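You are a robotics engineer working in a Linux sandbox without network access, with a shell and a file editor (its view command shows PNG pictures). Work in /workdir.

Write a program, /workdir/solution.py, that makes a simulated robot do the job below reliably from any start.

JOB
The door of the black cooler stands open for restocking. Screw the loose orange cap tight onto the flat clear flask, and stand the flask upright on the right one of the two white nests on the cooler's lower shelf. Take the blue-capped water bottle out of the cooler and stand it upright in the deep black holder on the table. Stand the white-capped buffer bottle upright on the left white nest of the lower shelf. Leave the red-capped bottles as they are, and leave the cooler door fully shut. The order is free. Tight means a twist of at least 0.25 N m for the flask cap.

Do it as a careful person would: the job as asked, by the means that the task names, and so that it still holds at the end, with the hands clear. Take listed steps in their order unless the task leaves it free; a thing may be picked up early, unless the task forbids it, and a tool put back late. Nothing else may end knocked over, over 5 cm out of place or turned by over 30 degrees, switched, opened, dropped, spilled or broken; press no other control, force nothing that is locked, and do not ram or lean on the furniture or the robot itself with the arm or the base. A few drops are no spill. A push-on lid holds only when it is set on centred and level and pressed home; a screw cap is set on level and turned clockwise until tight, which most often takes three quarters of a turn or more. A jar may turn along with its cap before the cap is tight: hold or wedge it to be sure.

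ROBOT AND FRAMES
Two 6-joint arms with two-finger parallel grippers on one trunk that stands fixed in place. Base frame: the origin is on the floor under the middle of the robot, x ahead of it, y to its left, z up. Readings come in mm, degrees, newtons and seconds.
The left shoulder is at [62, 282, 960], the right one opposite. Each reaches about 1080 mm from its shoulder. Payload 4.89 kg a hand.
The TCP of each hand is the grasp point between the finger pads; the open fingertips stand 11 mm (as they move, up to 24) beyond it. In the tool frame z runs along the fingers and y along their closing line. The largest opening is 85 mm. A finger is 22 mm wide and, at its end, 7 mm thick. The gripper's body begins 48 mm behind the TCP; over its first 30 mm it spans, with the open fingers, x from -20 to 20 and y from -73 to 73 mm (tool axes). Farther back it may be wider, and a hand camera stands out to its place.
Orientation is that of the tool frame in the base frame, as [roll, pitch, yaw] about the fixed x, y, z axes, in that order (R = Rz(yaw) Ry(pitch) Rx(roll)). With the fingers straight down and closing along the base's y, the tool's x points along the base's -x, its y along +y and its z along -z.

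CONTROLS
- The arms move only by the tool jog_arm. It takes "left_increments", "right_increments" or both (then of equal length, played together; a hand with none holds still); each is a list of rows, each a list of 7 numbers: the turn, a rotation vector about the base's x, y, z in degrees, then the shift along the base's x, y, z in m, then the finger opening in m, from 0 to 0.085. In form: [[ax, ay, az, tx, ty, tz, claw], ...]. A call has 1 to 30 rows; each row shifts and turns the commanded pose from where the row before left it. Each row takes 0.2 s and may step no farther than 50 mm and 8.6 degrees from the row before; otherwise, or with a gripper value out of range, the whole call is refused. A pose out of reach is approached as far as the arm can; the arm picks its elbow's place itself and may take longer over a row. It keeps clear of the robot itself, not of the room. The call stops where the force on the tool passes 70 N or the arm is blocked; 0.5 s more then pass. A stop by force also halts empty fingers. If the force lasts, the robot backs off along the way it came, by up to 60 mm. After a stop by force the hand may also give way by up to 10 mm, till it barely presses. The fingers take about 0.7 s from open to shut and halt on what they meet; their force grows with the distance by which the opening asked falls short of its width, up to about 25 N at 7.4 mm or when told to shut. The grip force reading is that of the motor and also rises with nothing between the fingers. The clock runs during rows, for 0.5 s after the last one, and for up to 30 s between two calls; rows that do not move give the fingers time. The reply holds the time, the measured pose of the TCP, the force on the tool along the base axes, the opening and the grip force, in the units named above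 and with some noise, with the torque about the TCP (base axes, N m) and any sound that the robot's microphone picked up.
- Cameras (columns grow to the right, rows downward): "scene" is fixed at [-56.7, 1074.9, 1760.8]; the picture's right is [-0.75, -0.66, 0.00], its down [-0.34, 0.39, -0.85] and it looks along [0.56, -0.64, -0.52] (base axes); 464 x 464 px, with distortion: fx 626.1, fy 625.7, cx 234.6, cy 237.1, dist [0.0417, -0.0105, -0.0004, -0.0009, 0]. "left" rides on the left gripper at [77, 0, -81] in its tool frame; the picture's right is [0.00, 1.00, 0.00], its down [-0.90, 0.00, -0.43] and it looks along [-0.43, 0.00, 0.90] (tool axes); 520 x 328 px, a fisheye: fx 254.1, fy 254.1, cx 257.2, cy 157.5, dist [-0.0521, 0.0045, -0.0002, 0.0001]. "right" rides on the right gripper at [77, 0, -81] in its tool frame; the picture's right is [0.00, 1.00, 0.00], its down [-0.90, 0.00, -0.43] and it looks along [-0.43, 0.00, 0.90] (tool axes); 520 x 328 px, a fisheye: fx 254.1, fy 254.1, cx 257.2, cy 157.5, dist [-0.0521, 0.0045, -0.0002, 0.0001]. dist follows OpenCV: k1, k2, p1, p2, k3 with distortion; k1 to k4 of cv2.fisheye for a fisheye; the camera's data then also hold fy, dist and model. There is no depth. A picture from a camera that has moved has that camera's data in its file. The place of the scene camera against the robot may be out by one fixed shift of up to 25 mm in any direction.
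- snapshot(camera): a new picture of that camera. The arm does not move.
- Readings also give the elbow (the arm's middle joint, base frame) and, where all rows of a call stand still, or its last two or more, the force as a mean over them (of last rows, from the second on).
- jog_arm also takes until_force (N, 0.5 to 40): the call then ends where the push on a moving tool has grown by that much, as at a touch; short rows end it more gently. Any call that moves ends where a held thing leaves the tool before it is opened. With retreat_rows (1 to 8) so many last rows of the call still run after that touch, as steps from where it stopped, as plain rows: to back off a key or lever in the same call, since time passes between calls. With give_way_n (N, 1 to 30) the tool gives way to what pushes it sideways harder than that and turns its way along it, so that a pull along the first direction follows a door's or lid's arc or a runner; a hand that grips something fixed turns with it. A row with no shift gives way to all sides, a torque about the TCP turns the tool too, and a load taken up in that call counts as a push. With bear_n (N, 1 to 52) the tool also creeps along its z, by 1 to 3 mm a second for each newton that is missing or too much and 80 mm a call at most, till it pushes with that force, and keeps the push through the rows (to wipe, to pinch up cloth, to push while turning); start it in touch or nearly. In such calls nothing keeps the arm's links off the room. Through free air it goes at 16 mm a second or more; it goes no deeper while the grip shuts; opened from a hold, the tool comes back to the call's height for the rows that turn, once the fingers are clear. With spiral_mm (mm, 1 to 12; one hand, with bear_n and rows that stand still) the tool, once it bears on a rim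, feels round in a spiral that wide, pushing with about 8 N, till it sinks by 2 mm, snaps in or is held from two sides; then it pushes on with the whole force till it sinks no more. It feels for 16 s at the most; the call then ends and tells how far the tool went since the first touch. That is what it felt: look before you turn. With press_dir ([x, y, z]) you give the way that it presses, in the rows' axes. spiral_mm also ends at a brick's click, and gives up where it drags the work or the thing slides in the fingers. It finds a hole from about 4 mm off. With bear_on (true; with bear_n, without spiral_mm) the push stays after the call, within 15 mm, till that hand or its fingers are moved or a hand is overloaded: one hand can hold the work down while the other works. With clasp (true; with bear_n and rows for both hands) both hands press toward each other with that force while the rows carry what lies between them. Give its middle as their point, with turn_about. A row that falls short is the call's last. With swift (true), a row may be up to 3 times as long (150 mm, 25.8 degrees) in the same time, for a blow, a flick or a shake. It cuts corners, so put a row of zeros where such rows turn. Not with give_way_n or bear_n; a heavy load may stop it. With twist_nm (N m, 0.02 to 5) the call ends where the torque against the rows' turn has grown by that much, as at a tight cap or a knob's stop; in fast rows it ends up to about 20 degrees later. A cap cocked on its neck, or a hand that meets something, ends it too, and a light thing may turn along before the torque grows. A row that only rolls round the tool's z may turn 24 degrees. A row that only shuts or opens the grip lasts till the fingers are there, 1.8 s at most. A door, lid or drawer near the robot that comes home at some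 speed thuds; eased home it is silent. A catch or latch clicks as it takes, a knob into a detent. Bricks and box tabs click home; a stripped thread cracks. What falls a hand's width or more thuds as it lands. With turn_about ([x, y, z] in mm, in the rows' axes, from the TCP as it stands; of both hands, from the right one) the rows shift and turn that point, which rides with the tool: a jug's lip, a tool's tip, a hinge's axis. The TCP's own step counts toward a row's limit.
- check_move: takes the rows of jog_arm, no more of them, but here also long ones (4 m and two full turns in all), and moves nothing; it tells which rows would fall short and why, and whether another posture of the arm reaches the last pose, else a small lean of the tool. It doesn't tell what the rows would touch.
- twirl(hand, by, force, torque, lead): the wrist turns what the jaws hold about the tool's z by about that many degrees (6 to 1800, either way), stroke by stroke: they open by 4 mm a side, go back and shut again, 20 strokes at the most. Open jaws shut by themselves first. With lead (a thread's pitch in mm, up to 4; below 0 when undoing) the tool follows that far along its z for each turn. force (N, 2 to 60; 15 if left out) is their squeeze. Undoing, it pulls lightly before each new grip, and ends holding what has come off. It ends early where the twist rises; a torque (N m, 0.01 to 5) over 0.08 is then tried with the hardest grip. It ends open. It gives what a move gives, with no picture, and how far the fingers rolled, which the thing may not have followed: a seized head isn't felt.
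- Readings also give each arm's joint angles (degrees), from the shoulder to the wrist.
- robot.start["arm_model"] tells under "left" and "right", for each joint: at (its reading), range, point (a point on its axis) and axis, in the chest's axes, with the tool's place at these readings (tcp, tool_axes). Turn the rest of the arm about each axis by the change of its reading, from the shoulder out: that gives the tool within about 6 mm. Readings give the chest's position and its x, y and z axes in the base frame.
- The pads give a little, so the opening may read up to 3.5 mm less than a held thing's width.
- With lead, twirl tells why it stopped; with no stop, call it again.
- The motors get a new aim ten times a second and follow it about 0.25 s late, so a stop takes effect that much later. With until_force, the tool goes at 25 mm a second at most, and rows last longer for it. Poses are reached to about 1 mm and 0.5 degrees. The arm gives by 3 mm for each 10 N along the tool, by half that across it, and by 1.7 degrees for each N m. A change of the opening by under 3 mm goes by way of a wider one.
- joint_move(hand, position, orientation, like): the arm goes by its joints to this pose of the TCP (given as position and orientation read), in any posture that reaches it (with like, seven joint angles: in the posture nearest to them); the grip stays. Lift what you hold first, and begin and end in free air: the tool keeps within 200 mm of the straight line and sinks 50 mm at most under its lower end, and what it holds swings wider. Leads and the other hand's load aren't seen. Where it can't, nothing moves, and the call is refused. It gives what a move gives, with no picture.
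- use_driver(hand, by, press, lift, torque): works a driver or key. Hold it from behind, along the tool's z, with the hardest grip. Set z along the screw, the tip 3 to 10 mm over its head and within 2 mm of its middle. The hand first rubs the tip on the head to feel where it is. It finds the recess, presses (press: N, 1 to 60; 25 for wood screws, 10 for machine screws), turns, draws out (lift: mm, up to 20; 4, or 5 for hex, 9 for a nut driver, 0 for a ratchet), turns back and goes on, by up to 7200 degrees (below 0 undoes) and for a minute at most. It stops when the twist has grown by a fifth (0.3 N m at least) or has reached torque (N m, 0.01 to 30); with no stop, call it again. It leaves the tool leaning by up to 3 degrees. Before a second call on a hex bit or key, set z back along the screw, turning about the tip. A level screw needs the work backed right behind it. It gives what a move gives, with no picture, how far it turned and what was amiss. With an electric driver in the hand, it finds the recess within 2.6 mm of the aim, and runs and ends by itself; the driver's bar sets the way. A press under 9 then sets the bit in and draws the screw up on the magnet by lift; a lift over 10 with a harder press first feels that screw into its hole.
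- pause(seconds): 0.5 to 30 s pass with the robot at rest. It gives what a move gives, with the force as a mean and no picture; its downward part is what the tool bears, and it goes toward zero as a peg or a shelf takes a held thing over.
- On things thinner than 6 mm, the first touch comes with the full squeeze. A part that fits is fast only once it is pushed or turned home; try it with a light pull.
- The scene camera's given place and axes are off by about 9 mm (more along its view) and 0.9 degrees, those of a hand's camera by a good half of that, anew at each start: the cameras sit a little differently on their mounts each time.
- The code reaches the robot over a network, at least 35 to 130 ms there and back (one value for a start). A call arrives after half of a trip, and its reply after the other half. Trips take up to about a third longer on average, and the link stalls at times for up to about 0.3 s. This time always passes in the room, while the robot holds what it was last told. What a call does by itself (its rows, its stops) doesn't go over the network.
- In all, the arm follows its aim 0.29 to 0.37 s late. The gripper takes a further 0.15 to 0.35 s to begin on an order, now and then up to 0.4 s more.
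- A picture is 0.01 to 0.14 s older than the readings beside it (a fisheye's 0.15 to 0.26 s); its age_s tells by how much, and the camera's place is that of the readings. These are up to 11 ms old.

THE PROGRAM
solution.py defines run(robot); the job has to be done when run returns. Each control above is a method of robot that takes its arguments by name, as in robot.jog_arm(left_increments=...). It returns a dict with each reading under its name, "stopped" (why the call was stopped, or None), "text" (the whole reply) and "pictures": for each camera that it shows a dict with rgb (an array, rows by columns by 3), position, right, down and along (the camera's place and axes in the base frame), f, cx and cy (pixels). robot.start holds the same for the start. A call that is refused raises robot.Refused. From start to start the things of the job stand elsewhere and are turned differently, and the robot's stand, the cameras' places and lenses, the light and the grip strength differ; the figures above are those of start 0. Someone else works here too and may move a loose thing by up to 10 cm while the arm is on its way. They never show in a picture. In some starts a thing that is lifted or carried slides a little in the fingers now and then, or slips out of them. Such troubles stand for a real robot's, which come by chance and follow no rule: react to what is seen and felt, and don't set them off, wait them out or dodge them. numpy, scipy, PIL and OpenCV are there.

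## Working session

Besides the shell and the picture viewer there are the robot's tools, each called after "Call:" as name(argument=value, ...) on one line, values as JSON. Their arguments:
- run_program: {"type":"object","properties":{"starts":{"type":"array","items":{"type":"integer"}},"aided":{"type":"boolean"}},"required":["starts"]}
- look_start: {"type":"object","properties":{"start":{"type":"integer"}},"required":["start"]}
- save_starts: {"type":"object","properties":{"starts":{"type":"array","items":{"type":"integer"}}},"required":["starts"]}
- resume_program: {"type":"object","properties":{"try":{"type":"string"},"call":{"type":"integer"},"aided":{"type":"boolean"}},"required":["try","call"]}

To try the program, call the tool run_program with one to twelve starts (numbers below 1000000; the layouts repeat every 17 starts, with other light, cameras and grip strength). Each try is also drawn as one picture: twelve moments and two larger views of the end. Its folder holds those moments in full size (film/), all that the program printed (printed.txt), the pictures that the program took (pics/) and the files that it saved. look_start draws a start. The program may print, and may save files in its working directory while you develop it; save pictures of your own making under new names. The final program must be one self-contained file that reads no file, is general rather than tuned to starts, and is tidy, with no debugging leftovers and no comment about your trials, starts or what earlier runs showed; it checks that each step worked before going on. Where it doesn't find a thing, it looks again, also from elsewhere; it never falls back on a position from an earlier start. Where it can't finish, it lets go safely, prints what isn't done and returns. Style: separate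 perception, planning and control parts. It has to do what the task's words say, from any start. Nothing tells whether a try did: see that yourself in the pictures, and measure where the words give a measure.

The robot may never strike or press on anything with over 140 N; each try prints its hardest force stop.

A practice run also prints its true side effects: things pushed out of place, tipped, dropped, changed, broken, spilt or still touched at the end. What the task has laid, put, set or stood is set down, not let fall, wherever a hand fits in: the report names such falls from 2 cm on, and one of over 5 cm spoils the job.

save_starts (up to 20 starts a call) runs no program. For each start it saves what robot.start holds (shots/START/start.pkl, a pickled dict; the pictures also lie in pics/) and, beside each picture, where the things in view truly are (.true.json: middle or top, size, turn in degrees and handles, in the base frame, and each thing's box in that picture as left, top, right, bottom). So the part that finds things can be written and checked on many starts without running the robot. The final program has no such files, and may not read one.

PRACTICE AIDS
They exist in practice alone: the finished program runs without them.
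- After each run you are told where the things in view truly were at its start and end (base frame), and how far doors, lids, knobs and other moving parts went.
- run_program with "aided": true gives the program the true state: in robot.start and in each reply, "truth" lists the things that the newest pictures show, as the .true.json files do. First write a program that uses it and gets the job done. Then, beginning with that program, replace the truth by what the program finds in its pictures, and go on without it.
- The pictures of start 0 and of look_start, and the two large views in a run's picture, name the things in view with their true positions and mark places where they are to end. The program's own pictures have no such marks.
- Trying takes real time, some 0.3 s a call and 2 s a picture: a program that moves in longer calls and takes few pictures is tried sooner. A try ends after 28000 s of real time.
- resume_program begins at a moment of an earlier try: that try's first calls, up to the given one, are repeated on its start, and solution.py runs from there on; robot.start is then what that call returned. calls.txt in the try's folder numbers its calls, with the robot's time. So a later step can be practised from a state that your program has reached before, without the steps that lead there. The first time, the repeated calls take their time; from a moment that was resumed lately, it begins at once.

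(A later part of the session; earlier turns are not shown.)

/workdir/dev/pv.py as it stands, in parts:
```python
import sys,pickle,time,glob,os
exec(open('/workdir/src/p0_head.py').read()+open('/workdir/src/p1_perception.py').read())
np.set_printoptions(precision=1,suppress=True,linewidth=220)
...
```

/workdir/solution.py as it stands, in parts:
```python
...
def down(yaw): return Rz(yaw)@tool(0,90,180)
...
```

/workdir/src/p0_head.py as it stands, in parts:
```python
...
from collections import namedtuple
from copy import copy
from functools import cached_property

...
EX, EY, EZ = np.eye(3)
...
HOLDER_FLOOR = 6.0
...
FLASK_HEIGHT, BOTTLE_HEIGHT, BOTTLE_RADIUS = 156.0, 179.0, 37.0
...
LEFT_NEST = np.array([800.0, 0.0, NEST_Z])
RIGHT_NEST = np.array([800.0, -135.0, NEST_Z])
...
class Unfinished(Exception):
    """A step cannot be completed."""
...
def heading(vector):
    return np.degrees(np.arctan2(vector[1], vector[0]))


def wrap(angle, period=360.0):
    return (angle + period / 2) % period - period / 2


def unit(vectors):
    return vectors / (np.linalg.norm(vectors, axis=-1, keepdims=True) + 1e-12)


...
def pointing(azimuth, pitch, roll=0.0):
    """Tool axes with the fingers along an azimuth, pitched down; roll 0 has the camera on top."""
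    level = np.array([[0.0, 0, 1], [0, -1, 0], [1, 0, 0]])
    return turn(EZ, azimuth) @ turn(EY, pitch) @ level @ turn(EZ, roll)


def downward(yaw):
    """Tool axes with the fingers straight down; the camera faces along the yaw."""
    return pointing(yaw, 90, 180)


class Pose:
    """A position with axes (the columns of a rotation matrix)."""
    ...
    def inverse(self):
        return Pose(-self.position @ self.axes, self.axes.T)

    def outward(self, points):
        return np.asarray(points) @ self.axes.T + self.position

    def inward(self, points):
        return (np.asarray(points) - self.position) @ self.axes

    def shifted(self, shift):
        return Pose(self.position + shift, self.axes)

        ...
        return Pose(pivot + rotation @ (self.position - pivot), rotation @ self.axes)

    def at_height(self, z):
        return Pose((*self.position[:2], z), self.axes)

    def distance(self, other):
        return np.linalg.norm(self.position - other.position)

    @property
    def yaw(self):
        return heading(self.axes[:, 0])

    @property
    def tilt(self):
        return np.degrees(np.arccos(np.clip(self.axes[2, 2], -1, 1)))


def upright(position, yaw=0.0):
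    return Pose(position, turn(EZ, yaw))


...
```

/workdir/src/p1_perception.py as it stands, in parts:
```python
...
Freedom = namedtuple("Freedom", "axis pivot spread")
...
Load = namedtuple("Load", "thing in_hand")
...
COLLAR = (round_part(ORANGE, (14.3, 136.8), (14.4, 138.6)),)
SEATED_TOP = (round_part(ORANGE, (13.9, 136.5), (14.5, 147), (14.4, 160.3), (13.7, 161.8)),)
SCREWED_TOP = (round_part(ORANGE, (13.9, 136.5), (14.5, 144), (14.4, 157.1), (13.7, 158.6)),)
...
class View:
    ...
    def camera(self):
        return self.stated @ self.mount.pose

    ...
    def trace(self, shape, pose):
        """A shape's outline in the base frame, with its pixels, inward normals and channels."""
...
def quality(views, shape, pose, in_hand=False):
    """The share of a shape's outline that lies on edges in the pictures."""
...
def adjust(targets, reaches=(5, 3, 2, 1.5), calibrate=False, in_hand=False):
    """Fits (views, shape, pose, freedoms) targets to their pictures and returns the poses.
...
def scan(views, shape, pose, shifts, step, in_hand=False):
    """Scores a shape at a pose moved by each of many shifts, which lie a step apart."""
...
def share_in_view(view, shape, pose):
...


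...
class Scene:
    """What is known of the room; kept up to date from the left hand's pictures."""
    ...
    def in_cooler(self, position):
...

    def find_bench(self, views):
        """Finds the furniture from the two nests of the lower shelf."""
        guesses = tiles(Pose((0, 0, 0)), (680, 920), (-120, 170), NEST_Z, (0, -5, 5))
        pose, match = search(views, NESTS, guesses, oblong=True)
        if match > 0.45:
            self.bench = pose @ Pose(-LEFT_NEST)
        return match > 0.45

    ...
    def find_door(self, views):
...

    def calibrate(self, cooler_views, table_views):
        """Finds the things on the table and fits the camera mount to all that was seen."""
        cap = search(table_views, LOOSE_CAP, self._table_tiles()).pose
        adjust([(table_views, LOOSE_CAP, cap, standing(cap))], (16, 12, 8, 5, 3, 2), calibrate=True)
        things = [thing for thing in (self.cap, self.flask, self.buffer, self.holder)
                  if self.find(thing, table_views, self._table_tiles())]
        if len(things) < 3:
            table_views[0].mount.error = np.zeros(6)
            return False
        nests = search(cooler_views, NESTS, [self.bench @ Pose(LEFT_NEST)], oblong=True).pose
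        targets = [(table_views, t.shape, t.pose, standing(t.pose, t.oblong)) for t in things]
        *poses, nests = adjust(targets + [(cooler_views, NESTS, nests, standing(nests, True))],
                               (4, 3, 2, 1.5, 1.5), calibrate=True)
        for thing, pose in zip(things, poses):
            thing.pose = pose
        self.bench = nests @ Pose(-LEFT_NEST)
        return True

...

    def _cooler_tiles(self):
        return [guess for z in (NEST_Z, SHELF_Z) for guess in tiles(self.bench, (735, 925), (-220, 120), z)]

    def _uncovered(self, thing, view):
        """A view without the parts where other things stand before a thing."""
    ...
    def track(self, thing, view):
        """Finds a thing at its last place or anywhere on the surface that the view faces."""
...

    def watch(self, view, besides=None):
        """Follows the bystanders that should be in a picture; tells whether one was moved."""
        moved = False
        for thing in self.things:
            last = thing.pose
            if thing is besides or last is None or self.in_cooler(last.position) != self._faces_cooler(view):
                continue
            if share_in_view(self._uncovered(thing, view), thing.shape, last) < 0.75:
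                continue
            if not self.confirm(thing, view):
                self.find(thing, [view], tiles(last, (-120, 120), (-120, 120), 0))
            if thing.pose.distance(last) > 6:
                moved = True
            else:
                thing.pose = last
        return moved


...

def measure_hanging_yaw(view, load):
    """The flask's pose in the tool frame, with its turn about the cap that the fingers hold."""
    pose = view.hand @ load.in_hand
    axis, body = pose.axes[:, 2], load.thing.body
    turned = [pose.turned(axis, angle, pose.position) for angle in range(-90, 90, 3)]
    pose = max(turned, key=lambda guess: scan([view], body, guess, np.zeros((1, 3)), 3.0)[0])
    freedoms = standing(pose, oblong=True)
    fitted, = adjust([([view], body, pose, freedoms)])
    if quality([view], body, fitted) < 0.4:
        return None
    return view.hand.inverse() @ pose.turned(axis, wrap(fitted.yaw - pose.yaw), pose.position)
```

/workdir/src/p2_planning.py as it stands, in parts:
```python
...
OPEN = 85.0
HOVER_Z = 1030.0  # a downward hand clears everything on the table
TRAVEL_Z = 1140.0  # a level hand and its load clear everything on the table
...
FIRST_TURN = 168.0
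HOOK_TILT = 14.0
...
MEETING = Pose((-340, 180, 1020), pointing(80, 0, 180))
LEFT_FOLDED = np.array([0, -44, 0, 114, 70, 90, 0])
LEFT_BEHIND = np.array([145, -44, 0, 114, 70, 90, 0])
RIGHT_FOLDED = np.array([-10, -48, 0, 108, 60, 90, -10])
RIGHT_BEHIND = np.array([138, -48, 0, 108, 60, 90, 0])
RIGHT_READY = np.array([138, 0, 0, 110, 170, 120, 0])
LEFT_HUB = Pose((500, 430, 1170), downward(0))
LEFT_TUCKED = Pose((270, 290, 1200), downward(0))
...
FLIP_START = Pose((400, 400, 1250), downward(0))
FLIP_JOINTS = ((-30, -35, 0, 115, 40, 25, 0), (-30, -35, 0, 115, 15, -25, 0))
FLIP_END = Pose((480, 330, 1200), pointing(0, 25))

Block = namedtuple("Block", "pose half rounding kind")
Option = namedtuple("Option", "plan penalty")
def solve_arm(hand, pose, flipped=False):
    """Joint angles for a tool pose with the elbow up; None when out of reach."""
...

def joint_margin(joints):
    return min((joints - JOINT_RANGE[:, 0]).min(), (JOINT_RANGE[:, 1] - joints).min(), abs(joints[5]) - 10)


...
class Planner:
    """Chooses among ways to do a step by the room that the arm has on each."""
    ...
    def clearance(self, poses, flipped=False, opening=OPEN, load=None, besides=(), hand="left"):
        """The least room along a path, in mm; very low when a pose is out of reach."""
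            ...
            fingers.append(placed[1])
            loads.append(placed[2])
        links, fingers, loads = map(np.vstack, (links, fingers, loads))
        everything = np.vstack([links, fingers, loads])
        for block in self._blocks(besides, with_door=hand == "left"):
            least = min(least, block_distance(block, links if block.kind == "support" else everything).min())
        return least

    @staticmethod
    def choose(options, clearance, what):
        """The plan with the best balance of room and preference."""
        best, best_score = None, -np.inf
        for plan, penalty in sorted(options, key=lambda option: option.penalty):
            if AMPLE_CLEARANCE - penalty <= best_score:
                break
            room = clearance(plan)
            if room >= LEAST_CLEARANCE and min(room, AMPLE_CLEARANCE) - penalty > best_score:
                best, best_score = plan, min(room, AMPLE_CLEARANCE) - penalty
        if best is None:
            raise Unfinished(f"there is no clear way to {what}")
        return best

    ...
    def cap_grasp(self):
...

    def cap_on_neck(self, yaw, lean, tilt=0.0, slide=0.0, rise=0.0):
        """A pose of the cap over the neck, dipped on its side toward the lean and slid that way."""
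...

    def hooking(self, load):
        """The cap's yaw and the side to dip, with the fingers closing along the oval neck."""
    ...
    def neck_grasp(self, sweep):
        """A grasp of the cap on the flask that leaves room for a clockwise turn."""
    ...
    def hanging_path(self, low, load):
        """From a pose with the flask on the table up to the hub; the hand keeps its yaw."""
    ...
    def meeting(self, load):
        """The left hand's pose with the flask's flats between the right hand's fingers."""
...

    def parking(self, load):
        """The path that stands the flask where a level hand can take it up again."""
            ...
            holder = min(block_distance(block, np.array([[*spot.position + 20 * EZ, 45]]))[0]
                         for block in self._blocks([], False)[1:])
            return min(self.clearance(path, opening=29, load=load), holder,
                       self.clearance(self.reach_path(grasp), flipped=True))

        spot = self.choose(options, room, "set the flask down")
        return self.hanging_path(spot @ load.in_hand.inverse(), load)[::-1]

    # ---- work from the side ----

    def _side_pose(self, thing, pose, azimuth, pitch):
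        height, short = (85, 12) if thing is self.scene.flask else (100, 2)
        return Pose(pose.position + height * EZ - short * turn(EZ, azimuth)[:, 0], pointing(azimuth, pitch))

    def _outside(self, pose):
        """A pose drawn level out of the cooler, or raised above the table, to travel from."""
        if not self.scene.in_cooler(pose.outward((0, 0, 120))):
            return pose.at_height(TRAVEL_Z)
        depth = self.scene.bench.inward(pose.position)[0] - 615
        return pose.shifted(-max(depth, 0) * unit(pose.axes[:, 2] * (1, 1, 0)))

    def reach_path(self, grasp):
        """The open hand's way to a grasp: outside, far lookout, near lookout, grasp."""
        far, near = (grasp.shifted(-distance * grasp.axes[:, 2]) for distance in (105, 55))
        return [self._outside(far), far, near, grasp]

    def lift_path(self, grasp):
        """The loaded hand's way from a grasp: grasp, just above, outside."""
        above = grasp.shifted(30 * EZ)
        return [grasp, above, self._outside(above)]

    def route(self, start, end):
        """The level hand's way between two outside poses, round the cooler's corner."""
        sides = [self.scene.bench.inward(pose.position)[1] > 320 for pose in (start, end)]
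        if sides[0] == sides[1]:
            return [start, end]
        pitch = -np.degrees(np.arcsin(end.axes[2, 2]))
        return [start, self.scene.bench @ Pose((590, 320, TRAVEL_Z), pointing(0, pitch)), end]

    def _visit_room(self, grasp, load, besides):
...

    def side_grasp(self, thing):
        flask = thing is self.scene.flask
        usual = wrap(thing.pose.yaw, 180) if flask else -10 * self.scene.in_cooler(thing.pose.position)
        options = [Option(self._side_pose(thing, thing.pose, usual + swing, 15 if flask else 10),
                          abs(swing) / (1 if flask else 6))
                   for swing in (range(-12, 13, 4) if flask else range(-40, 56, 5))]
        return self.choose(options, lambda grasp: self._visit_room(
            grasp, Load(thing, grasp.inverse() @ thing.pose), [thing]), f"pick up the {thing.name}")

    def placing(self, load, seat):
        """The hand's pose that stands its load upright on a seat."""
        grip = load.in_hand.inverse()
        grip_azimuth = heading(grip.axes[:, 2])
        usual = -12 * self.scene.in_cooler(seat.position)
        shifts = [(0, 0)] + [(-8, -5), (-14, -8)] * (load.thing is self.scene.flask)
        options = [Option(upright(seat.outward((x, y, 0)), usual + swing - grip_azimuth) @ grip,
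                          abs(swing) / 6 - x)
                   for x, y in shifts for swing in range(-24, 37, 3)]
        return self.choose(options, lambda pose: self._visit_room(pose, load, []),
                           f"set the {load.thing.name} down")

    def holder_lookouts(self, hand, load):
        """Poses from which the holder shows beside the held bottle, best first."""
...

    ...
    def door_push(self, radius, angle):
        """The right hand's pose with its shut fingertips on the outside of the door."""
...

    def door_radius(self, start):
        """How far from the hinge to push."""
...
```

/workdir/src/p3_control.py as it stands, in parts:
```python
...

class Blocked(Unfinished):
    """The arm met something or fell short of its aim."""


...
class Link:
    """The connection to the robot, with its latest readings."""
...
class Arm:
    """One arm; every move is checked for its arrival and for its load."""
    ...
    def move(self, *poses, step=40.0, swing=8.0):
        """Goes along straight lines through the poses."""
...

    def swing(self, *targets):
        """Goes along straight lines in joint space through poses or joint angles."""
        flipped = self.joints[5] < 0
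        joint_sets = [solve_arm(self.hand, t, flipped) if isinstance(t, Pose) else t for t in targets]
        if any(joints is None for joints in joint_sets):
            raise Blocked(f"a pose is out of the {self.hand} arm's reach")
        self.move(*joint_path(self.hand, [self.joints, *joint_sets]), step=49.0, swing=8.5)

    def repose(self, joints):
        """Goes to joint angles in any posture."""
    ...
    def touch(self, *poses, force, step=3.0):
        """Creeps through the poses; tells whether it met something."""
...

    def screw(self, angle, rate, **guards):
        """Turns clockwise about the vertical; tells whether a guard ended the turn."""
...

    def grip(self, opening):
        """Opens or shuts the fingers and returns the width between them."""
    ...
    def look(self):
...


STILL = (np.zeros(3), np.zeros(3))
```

```bash
cd /workdir; df -h . | tail -1; ls runs/016_start3 runs/016_start3/pics | head -60; cat runs/016_start3/printed.txt | cut -c1-220; head -20 runs/016_start3/calls.txt | cut -c1-200
```

```text
/dev/vda        252G  1.7G   80G   3% /
runs/016_start3:
above.pkl
back.pkl
buf.pkl
bufheld.pkl
bufhigh.pkl
bufmid.pkl
bufopen.pkl
bufset.pkl
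calls.txt
cap.pkl
carried.pkl
cul.pkl
culheld.pkl
culhigh.pkl
culmid.pkl
culopen.pkl
culset.pkl
door0.pkl
film
film.png
fset.pkl
meet.pkl
n0.pkl
n1.pkl
pics
printed.txt
r1.pkl
regrasp.pkl
s0.pkl
s1.pkl
s2.pkl
s3.pkl
seated.pkl
shut.pkl
solution.py
ste.pkl
steheld.pkl
stehigh.pkl
stemid.pkl
steopen.pkl
steset.pkl
tilted.pkl

runs/016_start3/pics:
000_left.json
000_left.png
000_right.json
000_right.png
000_scene.json
000_scene.png
002_left.json
002_left.png
005_left.json
005_left.png
009_left.json
009_left.png
011_left.json
011_left.png
014_left.json
capgrip t 34.9 l [850. 550. 827.] w 28.3 32.3 
 t 46.9 l [847. 407. 994.] w 28.3 32.7 flask cap rel [-0.  0. 18.]->[ 0.  0. 18.] tilt 14 
 t 54.0 l [842. 416. 977.] w 28.3 32.6 flask cap rel [ 1.  0. 19.]->[ 0. -0. 18.] tilt 0 
hook -3.1 -10.7 t 55.6 l [843. 416. 972.] w 28.3 33.2 
turned t 71.8 l [843. 416. 964.] w 27.8 32.4 
 t 74.0 l [843. 416. 964.] w 45.2 0.0 MOVED culture flask [843. 415. 878.]->[847. 405. 879.] yaw -68.0 tilt 3 MOVED flask cap [843. 415. 952.]->[845. 408. 953.] yaw 16.0 tilt 3 
 t 78.3 l [842. 416. 957.] w 45.2 0.0 MOVED culture flask [847. 405. 879.]->[849. 402. 878.] yaw -66.0 tilt 0 MOVED flask cap [845. 408. 953.]->[849. 402. 952.] yaw 18.0 tilt 0 
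regrasp t 80.2 l [842. 416. 957.] w 26.3 32.7 
meet t 120.1 l [-339.  180. 1117.] w 26.3 33.3 
rgrip t 124.5 r [-340.  174. 1020.] w 39.9 32.4 
tight [0.03, 0.08, 0.12, 0.09, 0.16, 0.16, 0.29, 0.37] [-0.17, -0.5, 0.45] [-0.67, -0.85, -0.33] -30.7 None
 t 141.8 l [-332.  173. 1116.] w 45.2 0.1 MOVED culture flask [-347.  171. 1037.]->[-342.  168. 1037.] yaw -99.0 tilt 1 MOVED flask cap [-350.  171. 1111.]->[-343.  167. 1111.] yaw -76.0 tilt 1 
 t 146.5 l [-345.  185. 1118.] w 25.1 32.8 culture f rel [-15.   9.  81.]->[-15.   2.  82.] tilt 2 flask cap rel [-18.   8.   7.]->[-17.   0.   8.] tilt 2 
 t 149.9 r [-346.  175. 1019.] w 75.1 0.0 MOVED culture flask [-346.  168. 1036.]->[-350.  169. 1036.] yaw -99.0 tilt 1 MOVED flask cap [-348.  168. 1110.]->[-351.  169. 1109.] yaw -76.0 tilt 1 
 t 151.7 r [-350.   90. 1020.] w 75.1 0.0 MOVED culture flask [-346.  168. 1036.]->[-350.  169. 1036.] yaw -99.0 tilt 1 MOVED flask cap [-348.  168. 1110.]->[-351.  169. 1109.] yaw -76.0 tilt 1 
 t 155.2 r [-395.  -27. 1233.] w 75.1 0.0 MOVED culture flask [-346.  168. 1036.]->[-350.  169. 1036.] yaw -99.0 tilt 1 MOVED flask cap [-348.  168. 1110.]->[-351.  169. 1109.] yaw -76.0 tilt 1 
 t 163.6 l [ 202.  254. 1159.] w 25.1 33.4 culture f rel [-15.   2.  82.]->[-15.   2.  82.] tilt 3 flask cap rel [-17.   0.   9.]->[-17.   0.   9.] tilt 3 
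fdown t 177.3 l [842. 416. 961.] w 24.9 32.9 
 t 179.4 l [842. 416. 961.] w 85.2 0.0 MOVED culture flask [857. 417. 879.]->[854. 419. 878.] yaw 2.0 tilt 0 MOVED flask cap [859. 416. 952.]->[854. 419. 951.] yaw 25.0 tilt 0 
    culture flask {'centre': [854.0, 419.0, 878.0], 'yaw': 2.0, 'tilt': 0, 'foot_top_z': [800.0, 956.0]}
    flask cap {'centre': [854.0, 419.0, 951.0], 'yaw': 25.0, 'tilt': 0, 'foot_top_z': [943.0, 960.0]}
grip culture flask t 205.9 l [843. 418. 885.] w 39.0 32.3 
down t 226.5 l [ 789.  -82. 1102.] w 38.4 32.0 
    culture flask {'centre': [800.0, -85.0, 1093.0], 'yaw': -14.0, 'tilt': 0, 'foot_top_z': [1015.0, 1171.0]}
    lower right cooler nest {'top': [800.0, -85.0, 1015.0], 'yaw': -90.0}
grip sterile water bottle t 241.5 l [ 816.   47. 1115.] w 71.2 33.2 
down t 261.6 l [689. 519. 906.] w 71.2 32.8 
    sterile water bottle {'centre': [692.0, 519.0, 894.0], 'yaw': -44.0, 'tilt': 0, 'foot_top_z': [806.0, 982.0]}
    deep plate holder seat {'top': [690.0, 520.0, 806.0], 'yaw': -90.0}
 t 269.5 l [ 627.  698. 1055.] w 84.8 0.0 stopped in row 8 (left hand): the force on the tool passed its limit at 70 N (the readings are from after the stop); the commanded pose is now the measured one
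 t 270.8 l [ 630.  701. 1010.] w 84.8 0.2 stopped in row 4 (left hand): the force on the tool passed its limit at 70 N (the readings are from after the stop); the commanded pose is now the measured one
 t 270.8 l [ 630.  701. 1010.] w 84.8 0.2 stopped in row 4 (left hand): the force on the tool passed its limit at 70 N (the readings are from after the stop); the commanded pose is now the measured one
grip buffer bottle t 275.7 l [738. 718. 901.] w 72.7 32.9 
 t 276.8 l [736. 720. 915.] w 72.7 32.7 stopped in row 3 (left hand): the arm was blocked; the commanded pose is now the measured one
 t 276.8 l [736. 720. 915.] w 72.7 32.7 stopped in row 3 (left hand): the arm was blocked; the commanded pose is now the measured one
 t 277.8 l [736. 720. 925.] w 72.7 32.8 stopped in row 3 (left hand): the arm was blocked; the commanded pose is now the measured one
 t 277.8 l [736. 720. 925.] w 72.7 32.8 stopped in row 3 (left hand): the arm was blocked; the commanded pose is now the measured one
down t 295.2 l [ 798.   51. 1116.] w 72.7 33.0 
    buffer bottle {'centre': [800.0, 50.0, 1103.0], 'yaw': -15.0, 'tilt': 0, 'foot_top_z': [1015.0, 1191.0]}
    lower left cooler nest {'top': [800.0, 50.0, 1015.0], 'yaw': -90.0}
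60 [ 0.2  1.3 -0.3] [0.3, 0.1, 0.2] 58.8
35 [ 1.1 -2.1 -0.5] [0.3, 0.1, -0.6] 34.3
8 [-1.   1.   0.4] [0.4, -0.4, 0.4] 7.3
5 [ 0.4 -0.1 -0.1] [-0.7, -0.2, 0.4] 4.3
[-6.3  0.6 -0. ] [-1.3, 0.9, 1.3] -0.0
   TEXT ['head pan, tilt: [6.4, 48.9]', 'heard: click', 'stops so far: 4, the hardest at 70 N', "stopped in row 19 (right hand): the force on the tool changed by as much as was asked; the commanded pose now lies on the r
1 3.0 s jog_arm
2 3.1 s snapshot
3 5.1 s jog_arm
4 5.2 s snapshot
5 7.5 s jog_arm
6 10.3 s jog_arm
7 10.4 s snapshot
8 13.6 s jog_arm
9 13.7 s snapshot
10 16.9 s jog_arm
11 16.9 s snapshot
12 20.5 s jog_arm
13 20.6 s snapshot
14 27.4 s jog_arm
15 28.8 s jog_arm
16 30.7 s jog_arm
17 30.8 s snapshot
18 33.0 s jog_arm
19 34.9 s jog_arm
20 36.3 s jog_arm
```

```bash
cd /workdir/src; python3 - <<'E'
import re
p=open('p3_control.py').read()
p=p.replace("\n\nSTILL = (np.zeros(3), np.zeros(3))\n","")
p=p.replace("class Blocked(Unfinished):","STILL = (np.zeros(3), np.zeros(3))\n\n\nclass Blocked(Unfinished):",1)
p=p.replace('''    @property
    def twist(self):''','''    @property
    def flipped(self):
        return self.joints[5] < 0

    @property
    def twist(self):''')
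p=p.replace('''        flipped = self.joints[5] < 0
        joint_sets = [solve_arm(self.hand, t, flipped)''','''        joint_sets = [solve_arm(self.hand, t, self.flipped)''')
open('p3_control.py','w').write(p)

p=open('p1_perception.py').read()
a=p.index('def measure_hanging_yaw')
p=p[:a]+'''def measure_hanging(view, load):
    """The pose in the tool frame of the flask that hangs by its cap; None if it is not there."""
    pose, body = view.hand @ load.in_hand, load.thing.body
    axis, pivot = pose.axes[:, 2], pose.outward((0, 0, FLASK_HEIGHT))
    turned = [pose.turned(axis, angle, pivot) for angle in range(-90, 90, 3)]
    pose = max(turned, key=lambda guess: scan([view], body, guess, np.zeros((1, 3)), 4.0)[0])
    freedoms = [Freedom(axis, pivot, 20.0), Freedom(view.hand.axes[:, 1], pivot, 1.0),
                Freedom(view.hand.axes[:, 0], pivot, 1.0)]
    pose, = adjust([([view], body, pose, freedoms)], (8, 5, 3, 2, 1.5))
    return view.hand.inverse() @ pose if quality([view], body, pose) > 0.4 else None
'''
p=p.replace('''    def find_bench(self, views):''','''    def seat(self, thing):
        """Where a thing is to stand in the end."""
        if thing is self.water:
            return self.holder.pose.shifted(HOLDER_FLOOR * EZ)
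        return self.bench @ Pose(RIGHT_NEST if thing is self.flask else LEFT_NEST)

    def is_seated(self, thing):
        return thing.pose is not None and thing.pose.distance(self.seat(thing)) < 20

    def find_bench(self, views):''')
p=p.replace('''            if share_in_view(self._uncovered(thing, view), thing.shape, last) < 0.75:
                continue
''','''            if not self.should_show(thing, view):
                continue
''')
p=p.replace('''    def watch(self, view, besides=None):''','''    def should_show(self, thing, view):
        return share_in_view(self._uncovered(thing, view), thing.shape, thing.pose) > 0.7

    def watch(self, view, besides=None):''')
open('p1_perception.py','w').write(p)

p=open('p2_planning.py').read()
p=p.replace('''Block = namedtuple(''','''# Where the left camera looks from; all but the first are in the bench frame.
BENCH_LOOKOUTS = [Pose((520, 130, 1250), pointing(-20, 62, 180)), Pose((480, 60, 1270), pointing(-10, 58, 180)),
                  Pose((540, 200, 1230), pointing(-25, 62, 180))]
COOLER_LOOKOUT = Pose((620, -20, 1230), pointing(-10, 70, 180))
COOLER_CORNER = Pose((560, 200, 1230), pointing(-10, 80, 180))
TABLE_LOOKOUTS = [Pose((640, 480, 1150), downward(0)), Pose((760, 520, 1090), downward(-80)),
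                  Pose((790, 480, 1080), downward(0)), Pose((770, 460, 1090), downward(90))]
LEVEL_LOOKOUTS = [Pose((590, 400, TRAVEL_Z), pointing(0, 20)), Pose((600, 560, TRAVEL_Z), pointing(0, 20)),
                  Pose((600, 60, TRAVEL_Z), pointing(-15, 10)), Pose((615, -60, TRAVEL_Z), pointing(-5, 10))]
LEFT_ASIDE = Pose((680, 570, TRAVEL_Z), pointing(0, 10))

Block = namedtuple(''',1)
p=p.replace('''    # ---- work from the side ----
''','''    # ---- work from the side ----
''')
a=p.index('    def _outside(self, pose):');b=p.index('    def route(self')
p=p[:a]+'''    def _outside(self, pose):
        """A pose drawn level out of the cooler, or raised above the table, to travel from."""
        if is_downward(pose):
            return pose.at_height(HOVER_Z)
        if not self.scene.in_cooler(pose.outward((0, 0, 120))):
            return pose.at_height(TRAVEL_Z)
        depth = self.scene.bench.inward(pose.position)[0] - 615
        return pose.shifted(-max(depth, 0) * unit(pose.axes[:, 2] * (1, 1, 0)))

    def reach_path(self, grasp):
        """The open hand's way from outside to a grasp, with stops to look from."""
        distances = (min(70, (HOVER_Z - grasp.position[2]) / 2),) if is_downward(grasp) else (105, 55)
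        stops = [grasp.shifted(-distance * grasp.axes[:, 2]) for distance in distances]
        return [self._outside(stops[0]), *stops, grasp]

    def lift_path(self, grasp):
        """The loaded hand's way from a grasp: grasp, just above, outside."""
        above = grasp.shifted((30 if self.scene.in_cooler(grasp.position) else 60) * EZ)
        return [grasp, above, self._outside(above)]

'''+p[b:]
p=p.replace('''def joint_margin(joints):''','''def is_downward(pose):
    return pose.axes[2, 2] < -0.8


def joint_margin(joints):''')
p=p.replace('''        """The hand's pose that stands its load upright on a seat."""''','''        """The path that stands a load upright on a seat."""''')
p=p.replace('''        return self.choose(options, lambda pose: self._visit_room(pose, load, []),
                           f"set the {load.thing.name} down")
''','''        low = self.choose(options, lambda pose: self._visit_room(pose, load, [load.thing]),
                          f"set the {load.thing.name} down")
        return self.lift_path(low)[::-1]

    def next_to_carry(self, things):
        """The first of some things that can be both taken and set on its seat."""
        for thing in things:
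            try:
                self.placing(self.side_load(thing, self.side_grasp(thing)), self.scene.seat(thing))
                return thing
            except Unfinished as problem:
                reason = problem
        raise reason
''')
p=p.replace('''        return self.choose(options, lambda grasp: self._visit_room(
            grasp, Load(thing, grasp.inverse() @ thing.pose), [thing]), f"pick up the {thing.name}")
''','''        return self.choose(options, lambda grasp: self._visit_room(grasp, self.side_load(thing, grasp), [thing]),
                           f"pick up the {thing.name}")

    @staticmethod
    def side_load(thing, grasp):
        """How a thing will sit in the hand once the fingers have squared it."""
        return Load(thing, grasp.inverse() @ upright(thing.pose.position, heading(grasp.axes[:, 2])))
''')
open('p2_planning.py','w').write(p)
E
cat > p4_job.py <<'E'


# ======================================================================================
# The job
# ======================================================================================

ATTEMPTS = 5
TIGHT_TWIST, LEAST_TWIST = 0.36, 0.29  # N m: aimed at, and accepted when the fingers slip


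class Job:
    """The steps of the job; each one checks its result and tries again where that can help."""

    def __init__(self, robot):
        link = Link(robot)
        self.left, self.right = Arm(link, "left"), Arm(link, "right")
        self.scene = Scene()
        self.planner = Planner(self.scene)
        self.taken_from = None
        self.cap_tight = self.door_shut = False

    def undone(self):
        scene = self.scene
        placed = [scene.holder.pose is not None and scene.is_seated(thing)
                  for thing in (scene.flask, scene.water, scene.buffer)]
        goals = ("the cap screwed tight", "the flask on the right nest", "the water bottle in the holder",
                 "the buffer bottle on the left nest", "the cooler door shut")
        return [goal for goal, met in zip(goals, (self.cap_tight, *placed, self.door_shut)) if not met]

    # ---- looking ----

    def survey(self):
        """Finds the furniture, the door and the loose things, and calibrates the left camera."""
        left, scene = self.left, self.scene
        for lookout in BENCH_LOOKOUTS:
            left.move(lookout)
            cooler_views = [left.look()]
            if scene.find_bench(cooler_views):
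                break
        else:
            raise Unfinished("the nests in the cooler were not found")
        left.move(scene.bench @ COOLER_LOOKOUT)
        cooler_views.append(left.look())
        left.move(scene.bench @ COOLER_CORNER)
        for shift in ((0, 0, 0), (-20, 25, 0), (0, -25, 15)):
            if scene.calibrate(cooler_views, [self._look_from(scene.bench @ lookout.shifted(shift))
                                              for lookout in TABLE_LOOKOUTS]):
                break
        else:
            raise Unfinished("the things on the table were not found")
        if not scene.find_door(cooler_views):
            raise Unfinished("the cooler door was not found")
        scene.find(scene.water, cooler_views, scene.cooler_tiles())

    def _travel(self, pose):
        if self.left.flipped:
            self.left.move(*self.planner.route(self.left.pose, pose))
        else:
            self.left.swing(pose)

    def _look_from(self, pose):
        self._travel(pose)
        return self.left.look()

    def _locate(self, thing):
        """Searches for a thing whose place is not known."""
        lookouts = LEVEL_LOOKOUTS if self.left.flipped else TABLE_LOOKOUTS
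        if thing.pose is None and not any(self.scene.track(thing, self._look_from(self.scene.bench @ lookout))
                                          for lookout in lookouts):
            raise Unfinished(f"the {thing.name} was not found")

    def _as_planned(self, thing, planned, view):
        """Whether a picture shows a thing, and all around it, where a plan has them."""
        scene = self.scene
        if scene.should_show(thing, view) and not scene.track(thing, view):
            thing.pose = None
        others_moved = scene.watch(view, besides=thing)
        return (not others_moved and thing.pose is not None and thing.pose.distance(planned) < 6
                and abs(wrap(thing.pose.yaw - planned.yaw, 180)) * thing.oblong < 5)

    def _look_at_load(self):
        """Takes a picture and notes how the load sits in the fingers now."""
        left = self.left
        view = left.look()
        view.load = left.load = Load(left.load.thing, measure_in_hand(view, left.load) or left.load.in_hand)
        return view

    # ---- taking and setting down ----

    def _take(self, thing, choose_grasp, opening, width):
        """Reaches for a thing, looking again at every stop, and shuts the fingers on it."""
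        left = self.left
        for _ in range(ATTEMPTS):
            left.grip(opening)
            self._locate(thing)
            planned, way_back = thing.pose, []
            *stops, grasp = self.planner.reach_path(choose_grasp())
            self._travel(stops[0])
            for stop in stops:
                left.move(stop)
                way_back.insert(0, stop)
                if not self._as_planned(thing, planned, left.look()):
                    break
            else:
                met = left.touch(grasp.shifted(thing.pose.position - planned.position), force=8, step=5)
                if not met and abs(left.grip(0) - width) < 2.5:
                    left.load = held_load(thing, left.pose)
                    self.taken_from, thing.pose = thing.pose, None
                    return
                left.grip(opening)
            left.move(*way_back)
        raise Unfinished(f"the {thing.name} could not be taken hold of")

    def _lift(self):
        _, above, outside = self.planner.lift_path(self.left.pose)
        self.left.move(above, step=15)
        self.left.move(outside, step=30)

    def _set_down(self, choose_path):
        """Lowers the load until its seat bears it, lets go and checks that it stands there."""
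        left, scene, thing = self.left, self.scene, self.left.load.thing
        for _ in range(ATTEMPTS):
            *stops, low = choose_path()
            seat = low @ left.load.in_hand
            self._travel(stops[0])
            way_back = []
            for stop in stops:
                left.move(stop, step=30)
                way_back.insert(0, stop)
                if scene.watch(self._look_at_load()):
                    break
            else:
                low = seat @ left.load.in_hand.inverse()
                left.move(low.at_height(max(left.pose.position[2], low.position[2] + 20)))
                met = left.touch(low.shifted(-20 * EZ), force=3, step=3)
                if met and left.pose.position[2] - low.position[2] < 9:
                    return self._release(thing, seat)
            left.move(*way_back)
        raise Unfinished(f"the {thing.name} could not be set down")

    def _release(self, thing, seat):
        left = self.left
        left.grip(OPEN)
        outside, lookout, *_ = self.planner.reach_path(left.pose)
        left.move(lookout, step=20)
        thing.pose = seat
        if not self.scene.track(thing, left.look()):
            thing.pose = None
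        left.move(outside)
        self._locate(thing)

    def _back_off(self):
        """Opens the fingers and leaves a thing that has slipped out of them."""
        self.left.grip(OPEN)
        self.left.move(*self.planner.reach_path(self.left.pose)[-2::-1], step=20)

    def let_go(self):
        """Puts a held thing back where it was taken; keeps it if there is no safe way."""
        left = self.left
        with suppress(Unfinished):
            if left.load and left.flipped:
                self._set_down(lambda: self.planner.placing(left.load, self.taken_from))
            elif left.load:
                self._set_down(lambda: self.planner.lift_path(self.taken_from @ left.load.in_hand.inverse())[::-1])

    # ---- the cap ----

    def cap_flask(self):
        """Screws the cap on tight and leaves the flask standing on the table."""
        scene, left = self.scene, self.left
        for _ in range(2 * ATTEMPTS):
            try:
                if scene.flask.top is COLLAR:
                    self._seat_cap()
                self._lift_by_cap()
                if left.load.thing is scene.flask:
                    self._tighten()
                    return self._set_down(lambda: self.planner.parking(left.load))
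            except Dropped:
                self._back_off()
                if self.cap_tight:
                    return
        raise Unfinished("the cap could not be screwed on")

    def _seat_cap(self):
        left, scene, planner = self.left, self.scene, self.planner
        if not left.load:
            self._take(scene.cap, planner.cap_grasp, 50, scene.cap.grip_width)
            self._lift()
        for bias in (0, 0, 2, -2, 0, 1, -1):
            self._locate(scene.flask)
            planned, (yaw, lean) = scene.flask.pose, planner.hooking(left.load)
            hover = (planner.cap_on_neck(yaw, lean) @ left.load.in_hand.inverse()).at_height(HOVER_Z)
            left.swing(hover)
            if not self._as_planned(scene.flask, planned, self._look_at_load()):
                continue
            if self._hook_cap(yaw, lean, bias):
                left.grip(45)
                scene.flask.top = SEATED_TOP
                left.move(left.pose.at_height(HOVER_Z))
                return
            left.move(hover)
        raise Unfinished("the cap could not be set on the neck")

    def _hook_cap(self, yaw, lean, bias):
        """Dips one side of the cap over the neck, draws it home, levels it and presses it down."""
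        left = self.left

        def at(tilt, slide, rise):
            return self.planner.cap_on_neck(yaw, lean, tilt, slide + bias, rise) @ left.load.in_hand.inverse()

        def rise_now(tilt, slide):
            return left.pose.position[2] - at(tilt, slide, 0).position[2]

        left.move(at(HOOK_TILT, 4, 12))
        left.touch(at(HOOK_TILT, 4, -7), force=2, step=2)
        rise = rise_now(HOOK_TILT, 4)
        left.move(at(HOOK_TILT, 4, rise + 1), at(HOOK_TILT, -3.5, rise + 1), at(10, -3.5, rise - 1.5),
                  at(0, -3, rise - 1), at(0, 0, rise - 2), step=1.5, swing=3.0)
        met = left.touch(at(0, 0, -20), force=3, step=2)
        seated = met and rise_now(0, 0) < -7.5
        if not seated:
            left.move(at(0, 0, 15), step=10)
        return seated

    def _lift_by_cap(self):
        """Starts the thread and lifts; the hand then holds the flask, or only its cap."""
        left, scene, flask = self.left, self.scene, self.scene.flask
        sweep = FIRST_TURN if flask.top is SEATED_TOP else 0
        self._take(flask, lambda: self.planner.neck_grasp(sweep), 45, scene.cap.grip_width)
        if sweep:
            left.screw(sweep, 12, bear_n=8, twist_nm=0.2)
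        flask.top = SCREWED_TOP
        left.load = Load(flask, left.pose.inverse() @ self.taken_from)
        left.move(left.pose.shifted(60 * EZ), step=15)
        view = self._look_at_load()
        in_hand = measure_hanging(view, left.load)
        if in_hand:
            left.load = Load(flask, in_hand)
        else:
            left.load = Load(scene.cap, left.load.in_hand @ Pose((0, 0, 141.6)))
            flask.top, flask.pose = COLLAR, self.taken_from

    def _tighten(self):
        """Brings the flask to the right hand, which holds it while the left one twists the cap."""
        left, right = self.left, self.right
        left.move(*self.planner.hanging_path(left.pose.shifted(-60 * EZ), left.load)[1:], step=30)
        left.swing(LEFT_HUB)
        left.move(LEFT_TUCKED)
        left.swing(LEFT_FOLDED, LEFT_BEHIND)
        before = MEETING.shifted(-90 * MEETING.axes[:, 2])
        right.grip(75)
        right.move(Pose((300, -450, 1230), right.pose.axes))
        right.swing(RIGHT_FOLDED, RIGHT_BEHIND, RIGHT_READY, before)
        try:
            left.swing(self.planner.meeting(left.load).shifted((0, 60, 15)))
            left.load = Load(left.load.thing, measure_hanging(self._look_at_load(), left.load) or left.load.in_hand)
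            left.move(self.planner.meeting(left.load))
            right.move(MEETING.shifted(-6 * MEETING.axes[:, 2]), step=20)
            if abs(right.grip(0) - self.scene.flask.grip_width) > 3:
                raise Unfinished("the right hand did not get hold of the flask")
            flask = left.pose @ left.load.in_hand
            self._twist_tight()
            left.load = Load(left.load.thing, left.pose.inverse() @ flask)
        finally:
            right.grip(75)
            right.move(before)
            right.swing(RIGHT_READY, RIGHT_BEHIND)
            left.move(left.pose.shifted((0, 60, 15)))
            left.swing(LEFT_BEHIND, LEFT_FOLDED)
            left.move(LEFT_TUCKED, LEFT_HUB)

    def _twist_tight(self):
        left, twists = self.left, []
        for _ in range(60):
            if left.joints[6] < -160:
                load = left.load
                left.grip(45)
                left.swing(left.pose.turned(EZ, 120, left.pose.position))
                left.grip(0)
                left.load = load
            stopped = left.screw(8, 4, twist_nm=0.6)
            twists.append(left.twist)
            if stopped or twists[-1] > TIGHT_TWIST or min(twists[-4:]) > LEAST_TWIST:
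                self.cap_tight = True
                return
        raise Unfinished("the cap did not come tight")

    # ---- the cooler ----

    def restock(self):
        """Carries the flask and the bottles to their seats with a level hand."""
        left, scene, planner = self.left, self.scene, self.planner
        left.swing(FLIP_START)
        for joints in (*FLIP_JOINTS, solve_arm("left", FLIP_END, flipped=True)):
            left.repose(joints)
        goods = (scene.flask, scene.water, scene.buffer)
        for _ in range(2 * ATTEMPTS):
            for thing in (scene.holder, *goods):
                self._locate(thing)
            misplaced = [thing for thing in goods if not scene.is_seated(thing)]
            if not misplaced:
                return
            thing = planner.next_to_carry(misplaced)
            try:
                self._take(thing, lambda: planner.side_grasp(thing), OPEN, thing.grip_width)
                self._lift()
                if thing is scene.water:
                    self._sight_holder()
                self._set_down(lambda: planner.placing(left.load, scene.seat(thing)))
            except Dropped:
                self._back_off()
        raise Unfinished("the flask and the bottles could not all be set in place")

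    def _sight_holder(self):
        """Looks at the holder past the held bottle."""
        left = self.left
        for lookout in self.planner.holder_lookouts(left.pose, left.load)[:3]:
            self._travel(lookout.at_height(TRAVEL_Z))
            left.move(lookout)
            found = self.scene.track(self.scene.holder, self._look_at_load())
            left.move(lookout.at_height(TRAVEL_Z))
            if found:
                return

    def shut_door(self):
        """Pushes the door home with the right hand and feels that it stays shut."""
        right, scene, planner = self.right, self.scene, self.planner
        self._travel(scene.bench @ LEFT_ASIDE)
        start = scene.door_angle + 8
        radius = planner.door_radius(start)
        joints = solve_arm("right", planner.door_push(radius, start))
        right.grip(0)
        right.swing(np.array([joints[0], *RIGHT_BEHIND[1:]]), joints)
        right.move(*[planner.door_push(radius, angle) for angle in np.arange(start, 5, -3)],
                   planner.door_push(radius, 5), step=15)
        shut, away = planner.door_push(radius, 0), planner.door_push(radius, 5)
        for force in (12, 20, 30):
            right.touch(planner.door_push(radius, -2), force=force)
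            right.move(away, step=15)
            if right.touch(planner.door_push(radius, -2), force=3) and right.pose.distance(shut) < 11:
                self.door_shut = True
                break
        right.move(away, away.shifted(-100 * scene.bench.axes[:, 0]), step=20)
        if not self.door_shut:
            raise Unfinished("the door did not stay shut")


def run(robot):
    job = Job(robot)
    try:
        job.survey()
        job.cap_flask()
        job.restock()
        job.shut_door()
    except Unfinished as problem:
        job.let_go()
        print(f"Stopped: {problem}. Not done: {', '.join(job.undone())}.")
    else:
        print("The job is done.")
E
python3 - <<'E'
p=open('/workdir/src/p1_perception.py').read()
p=p.replace('_cooler_tiles','cooler_tiles').replace('_table_tiles','table_tiles')
open('/workdir/src/p1_perception.py','w').write(p)
p=open('/workdir/src/p0_head.py').read()
p=p.replace("from copy import copy\n","from contextlib import suppress\nfrom copy import copy\n")
open('/workdir/src/p0_head.py','w').write(p)
p=open('/workdir/src/p2_planning.py').read()
p=p.replace('''
    @staticmethod
    def side_load(thing, grasp):
        """How a thing will sit in the hand once the fingers have squared it."""
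        return Load(thing, grasp.inverse() @ upright(thing.pose.position, heading(grasp.axes[:, 2])))
''','').replace('self.side_load(','held_load(')
p=p.replace('''def joint_margin(joints):''','''def held_load(thing, grasp):
    """How a thing will sit in the hand once the fingers have centred and squared it."""
    yaw = thing.pose.yaw if is_downward(grasp) else heading(grasp.axes[:, 2])
    in_hand = grasp.inverse() @ upright(thing.pose.position, yaw)
    return Load(thing, in_hand.shifted(-in_hand.position[1] * EY))


def joint_margin(joints):''')
open('/workdir/src/p2_planning.py','w').write(p)
E
sed -i 's/_cooler_tiles/cooler_tiles/' ../dev/t6.py
cat > ../dev/trace.py <<'E'


# ---------------- development trace (not part of the final program) ----------------
import pickle, sys, time, traceback
np.set_printoptions(precision=1, suppress=True, linewidth=200)
NAMES = {"orange cap": "flask cap", "flask": "culture flask", "water bottle": "sterile water bottle",
         "buffer bottle": "buffer bottle", "black holder": "deep plate holder seat"}
DEV = dict(n=0, truth={}, seen={}, views=[], job=None, log=None, t=0)
def log(*a):
    DEV["log"].write(f"[{DEV['n']} {DEV['t']:.0f}s] " + " ".join(str(x) for x in a) + "\n"); DEV["log"].flush()
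def say(*a):
    log(*a); print(f"[{DEV['n']}]", *a)
def true_pose(name):
    t = DEV["truth"].get(NAMES[name])
    if not t: return None
    if "top" in t: return upright(np.array(t["top"]) - [0, 0, 6], t["yaw"] + 90)
    return upright((*t["centre"][:2], t["foot_top_z"][0]), t["yaw"])
_call = Link.call
def call(self, control, **k):
    DEV["n"] += 1
    try: r = _call(self, control, **k)
    except Blocked as e: say("REFUSED", e); raise
    DEV["t"] = r.get("t", DEV["t"])
    job = DEV["job"]
    who = [f.name for f in traceback.extract_stack() if f.name in vars(Job)][-1:]
    h = "right" if "right_increments" in k else "left"
    log(control, *who, {a: b for a, b in k.items() if "increments" not in a and a not in ("like", "position", "orientation")}, h[0], r.get(h + "_position"), "w", r.get(h + "_width"),
        "F", r.get(h + "_ft_force"), "T", r.get(h + "_ft_torque"), "q6", r.get(h + "_joint angles", [0])[-1], (r["stopped"] or "")[:90], *[l for l in r["text"].split("\n") if l.startswith("heard")])
    if r["stopped"] and "asked" not in r["stopped"]: say("STOP", *who, r["stopped"][:110])
    if "heard" in r["text"] and "thud" in r["text"]: say("THUD", *who)
    if "left_position" not in r: return r
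    hand = job.left.pose
    DEV["truth"] = {t["name"]: t for t in r.get("truth") or []}
    for name, tn in NAMES.items():
        t = DEV["truth"].get(tn)
        if not t: continue
        c = np.array(t.get("centre") or t.get("top")); rel = hand.inward(c); tilt = t.get("tilt", 0)
        if name in DEV["seen"]:
            c0, rel0, tilt0 = DEV["seen"][name]
            if np.abs(c - c0).max() > 3:
                if np.linalg.norm(rel) < 110 and job.left.asked_opening == 0:
                    if np.abs(rel - rel0).max() > 3.5 and np.linalg.norm(rel0) < 110: say("SLID", *who, name, np.round(rel0), "->", np.round(rel), "tilt", tilt0, "->", tilt, "z", c[2])
                elif not (name == "orange cap" and job.scene.flask.top is not COLLAR):
                    say("MOVED", *who, name, c0, "->", c, "yaw", t["yaw"], "tilt", tilt, "hand", np.round(hand.position))
        DEV["seen"][name] = (c, rel, tilt)
    return r
Link.call = call
_view = Arm.view
def view(self, picture):
    v = _view(self, picture)
    DEV["views"].append(dict(n=DEV["n"], hand=self.hand, tcp=v.hand.position, R=v.hand.axes, w=v.opening, mount=self.mount.error.copy(), truth=list(DEV["truth"].values()),
        load=self.load and (self.load.thing.name, self.load.in_hand.position, self.load.in_hand.axes), **{a: b for a, b in picture.items() if a != "rgb"}))
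    return v
Arm.view = view
_search = search
def search(*a, **k):
    m = _search(*a, **k); DEV["q"] = round(float(m.quality), 2); return m
_find = Scene.find
def find(self, thing, views, guesses, *a):
    ok = _find(self, thing, views, guesses, *a); p = true_pose(thing.name)
    e = None if not ok or p is None else np.append(thing.pose.position - p.position, wrap(thing.pose.yaw - p.yaw, 180) * thing.oblong)
    log("   find", thing.name, ok, "q", DEV["q"], "guesses", len(guesses), "err", e)
    if e is not None and np.abs(e).max() > 6: say("BADFIND", thing.name, e, DEV["q"])
    return ok
Scene.find = find
def wrap_measure(f, tag):
    def g(v, load):
        r = f(v, load); p = true_pose(load.thing.name)
        if r is None: say(tag, "None", load.thing.name)
        else:
            w = v.hand @ r; t = DEV["truth"].get(NAMES[load.thing.name])
            half = {"flask": 78, "orange cap": 8.5}.get(load.thing.name, 88)
            log("   ", tag, load.thing.name, "change", r.position - load.in_hand.position, "tilt %.1f" % w.tilt,
                *(["err", w.outward((0, 0, half)) - t["centre"], "true tilt", t["tilt"], "yaw err %.1f" % wrap(w.yaw - p.yaw, 180)] if p else []))
        return r
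    return g
measure_in_hand = wrap_measure(measure_in_hand, "in_hand"); measure_hanging = wrap_measure(measure_hanging, "hanging")
_hook = Job._hook_cap
def hook(self, *a):
    ok = _hook(self, *a)
    (log if ok else say)("hook", ok, a[2], "z %.1f" % ((self.left.pose @ self.left.load.in_hand).position[2] - 956)); return ok
Job._hook_cap = hook
_init = Job.__init__
def init(self, robot):
    _init(self, robot); DEV["job"] = self
Job.__init__ = init
_run = run
def run(robot):
    DEV["log"] = open("log.txt", "w"); t0 = time.process_time()
    try: _run(robot)
    finally:
        pickle.dump(DEV["views"], open("views.pkl", "wb"))
        print("calls", DEV["n"], "t", DEV["t"], "cpu %.0f" % (time.process_time() - t0))
E
cat > ../build.sh <<'E'
#!/bin/bash
# usage: build.sh [dev]
cd /workdir
python3 - "$1" <<'P'
import sys
parts=[open(f'src/{n}.py').read().strip('\n') for n in ('p0_head','p1_perception','p2_planning','p3_control','p4_job')]
if sys.argv[1]=='dev': parts.append(open('dev/trace.py').read().strip('\n'))
open('solution.py','w').write('\n\n\n'.join(parts)+'\n')
P
python3 -c "import ast;ast.parse(open('/workdir/solution.py').read())" && wc -l solution.py
E
chmod +x ../build.sh; ../build.sh dev; python3 -m pyflakes ../solution.py 2>&1 | head
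```

```text
1604 solution.py
python3.13: No module named pyflakes
```

```bash
cd /workdir/dev; cat > pl.py <<'E'
import sys,json,time,pickle
exec(''.join(open(f'/workdir/src/{n}.py').read() for n in ('p0_head','p1_perception','p2_planning')))
np.set_printoptions(precision=0,suppress=True,linewidth=220)
def layout(i):
    th={}
    for c in ['scene','left','right']:
        for t in json.load(open(f'/workdir/shots/{i}/pics/000_{c}.true.json'))['things']: th[t['name']]=t
    sc=Scene()
    def P(n):
        t=th[n]
        return upright(np.array(t['top'])-[0,0,6*('holder' in n)],t['yaw']+90) if 'top' in t else upright((*t['centre'][:2],t['foot_top_z'][0]),t['yaw'])
    sc.cap.pose=P('flask cap');sc.bench=Pose(sc.cap.pose.position-[850,500,800])
    sc.flask.pose=P('culture flask');sc.buffer.pose=P('buffer bottle');sc.holder.pose=P('deep plate holder seat')
    sc.water.pose=P('sterile water bottle') if 'sterile water bottle' in th else sc.bench@Pose(LEFT_NEST+[20,-15,0])
    sc.door_angle=65
    return sc
def simulate(sc,verbose=True):
    pl=Planner(sc);out=[];B=sc.bench
    g=pl.cap_grasp();out.append(f'cap y{wrap(g.yaw+180):.0f} c{pl.clearance(pl.reach_path(g),opening=50,besides=[sc.cap]):.0f}')
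    load=held_load(sc.cap,g);sc.cap.pose=None
    yaw,lean=pl.hooking(load);h=(pl.cap_on_neck(yaw,lean)@load.in_hand.inverse()).at_height(HOVER_Z)
    out.append(f'hook y{wrap(h.yaw+180):.0f} c{pl.clearance([h],opening=29):.0f}')
    g=pl.neck_grasp(FIRST_TURN);out.append(f'neck y{wrap(g.yaw+180):.0f} c{pl.clearance(pl.reach_path(g),opening=45,besides=[sc.flask]):.0f}')
    g=g.turned(EZ,-FIRST_TURN,g.position);load=Load(sc.flask,g.inverse()@sc.flask.pose);sc.flask.pose=None
    p=pl.hanging_path(g,load);out.append(f'hang c{pl.clearance(p,opening=29,load=load):.0f}')
    m=pl.meeting(load);out.append(f'q6 {solve_arm("left",m)[6]:.0f}')
    load=Load(sc.flask,m.turned(EZ,-105,m.position).inverse()@m@load.in_hand)
    p=pl.parking(load);sc.flask.pose=p[-1]@load.in_hand;out.append(f'park {B.inward(sc.flask.pose.position)[:2]} y{wrap(sc.flask.pose.yaw,180):.0f} h{wrap(p[-1].yaw+180):.0f}')
    at=FLIP_END
    for k in range(3):
        t=pl.next_to_carry([t for t in (sc.flask,sc.water,sc.buffer) if not sc.is_seated(t)])
        g=pl.side_grasp(t);load=held_load(t,g);c=pl._visit_room(g,load,[t]);r=pl.clearance(pl.route(at,pl.reach_path(g)[0]),True)
        t.pose=None;at=pl.lift_path(g)[-1];lk=''
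        if t is sc.water:
            L=pl.holder_lookouts(at,load);lk=f' lk{len(L)}'
            if L: at=L[0].at_height(TRAVEL_Z);lk+=str(L[0].position-sc.holder.pose.position)
        p=pl.placing(load,sc.seat(t));c2=pl._visit_room(p[-1],load,[]);r2=pl.clearance(pl.route(at,p[0]),True,72,load)
        t.pose=p[-1]@load.in_hand;at=pl.reach_path(p[-1])[0]
        out.append(f'{t.name[:3]} a{heading(g.axes[:,2]):.0f} c{c:.0f} r{r:.0f}{lk} > a{heading(p[-1].axes[:,2]):.0f} c{c2:.0f} r{r2:.0f} d{t.pose.distance(sc.seat(t)):.0f}')
    out.append(f'aside {pl.clearance(pl.route(at,B@LEFT_ASIDE),True):.0f} door {pl.door_radius(73)}')
    out.append('look '+' '.join(f'{pl.clearance([B@l],True):.0f}' for l in LEVEL_LOOKOUTS)+' / '+' '.join(f'{pl.clearance([B@l]):.0f}' for l in [COOLER_LOOKOUT,COOLER_CORNER]+TABLE_LOOKOUTS)+' / '+' '.join(f'{pl.clearance([l]):.0f}' for l in BENCH_LOOKOUTS))
    return out
if __name__=='__main__':
    for i in map(int,sys.argv[1:] or range(17)):
        sc=layout(i);t0=time.time()
        try: out=simulate(sc)
        except Unfinished as e: out=['FAIL '+str(e)]
        print(i,sc.bench.position[:2],' | '.join(out),f'{time.time()-t0:.0f}s')
E
timeout 550 python3 pl.py
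```

```text
Traceback (most recent call last):
  File "/workdir/dev/pl.py", line 45, in <module>
    sc=layout(i);t0=time.time()
  File "/workdir/dev/pl.py", line 12, in layout
    sc.cap.pose=P('flask cap');sc.bench=Pose(sc.cap.pose.position-[850,500,800])
                ~^^^^^^^^^^^^^
  File "/workdir/dev/pl.py", line 10, in P
    t=th[n]
      ~~^^^
KeyError: 'flask cap'
```

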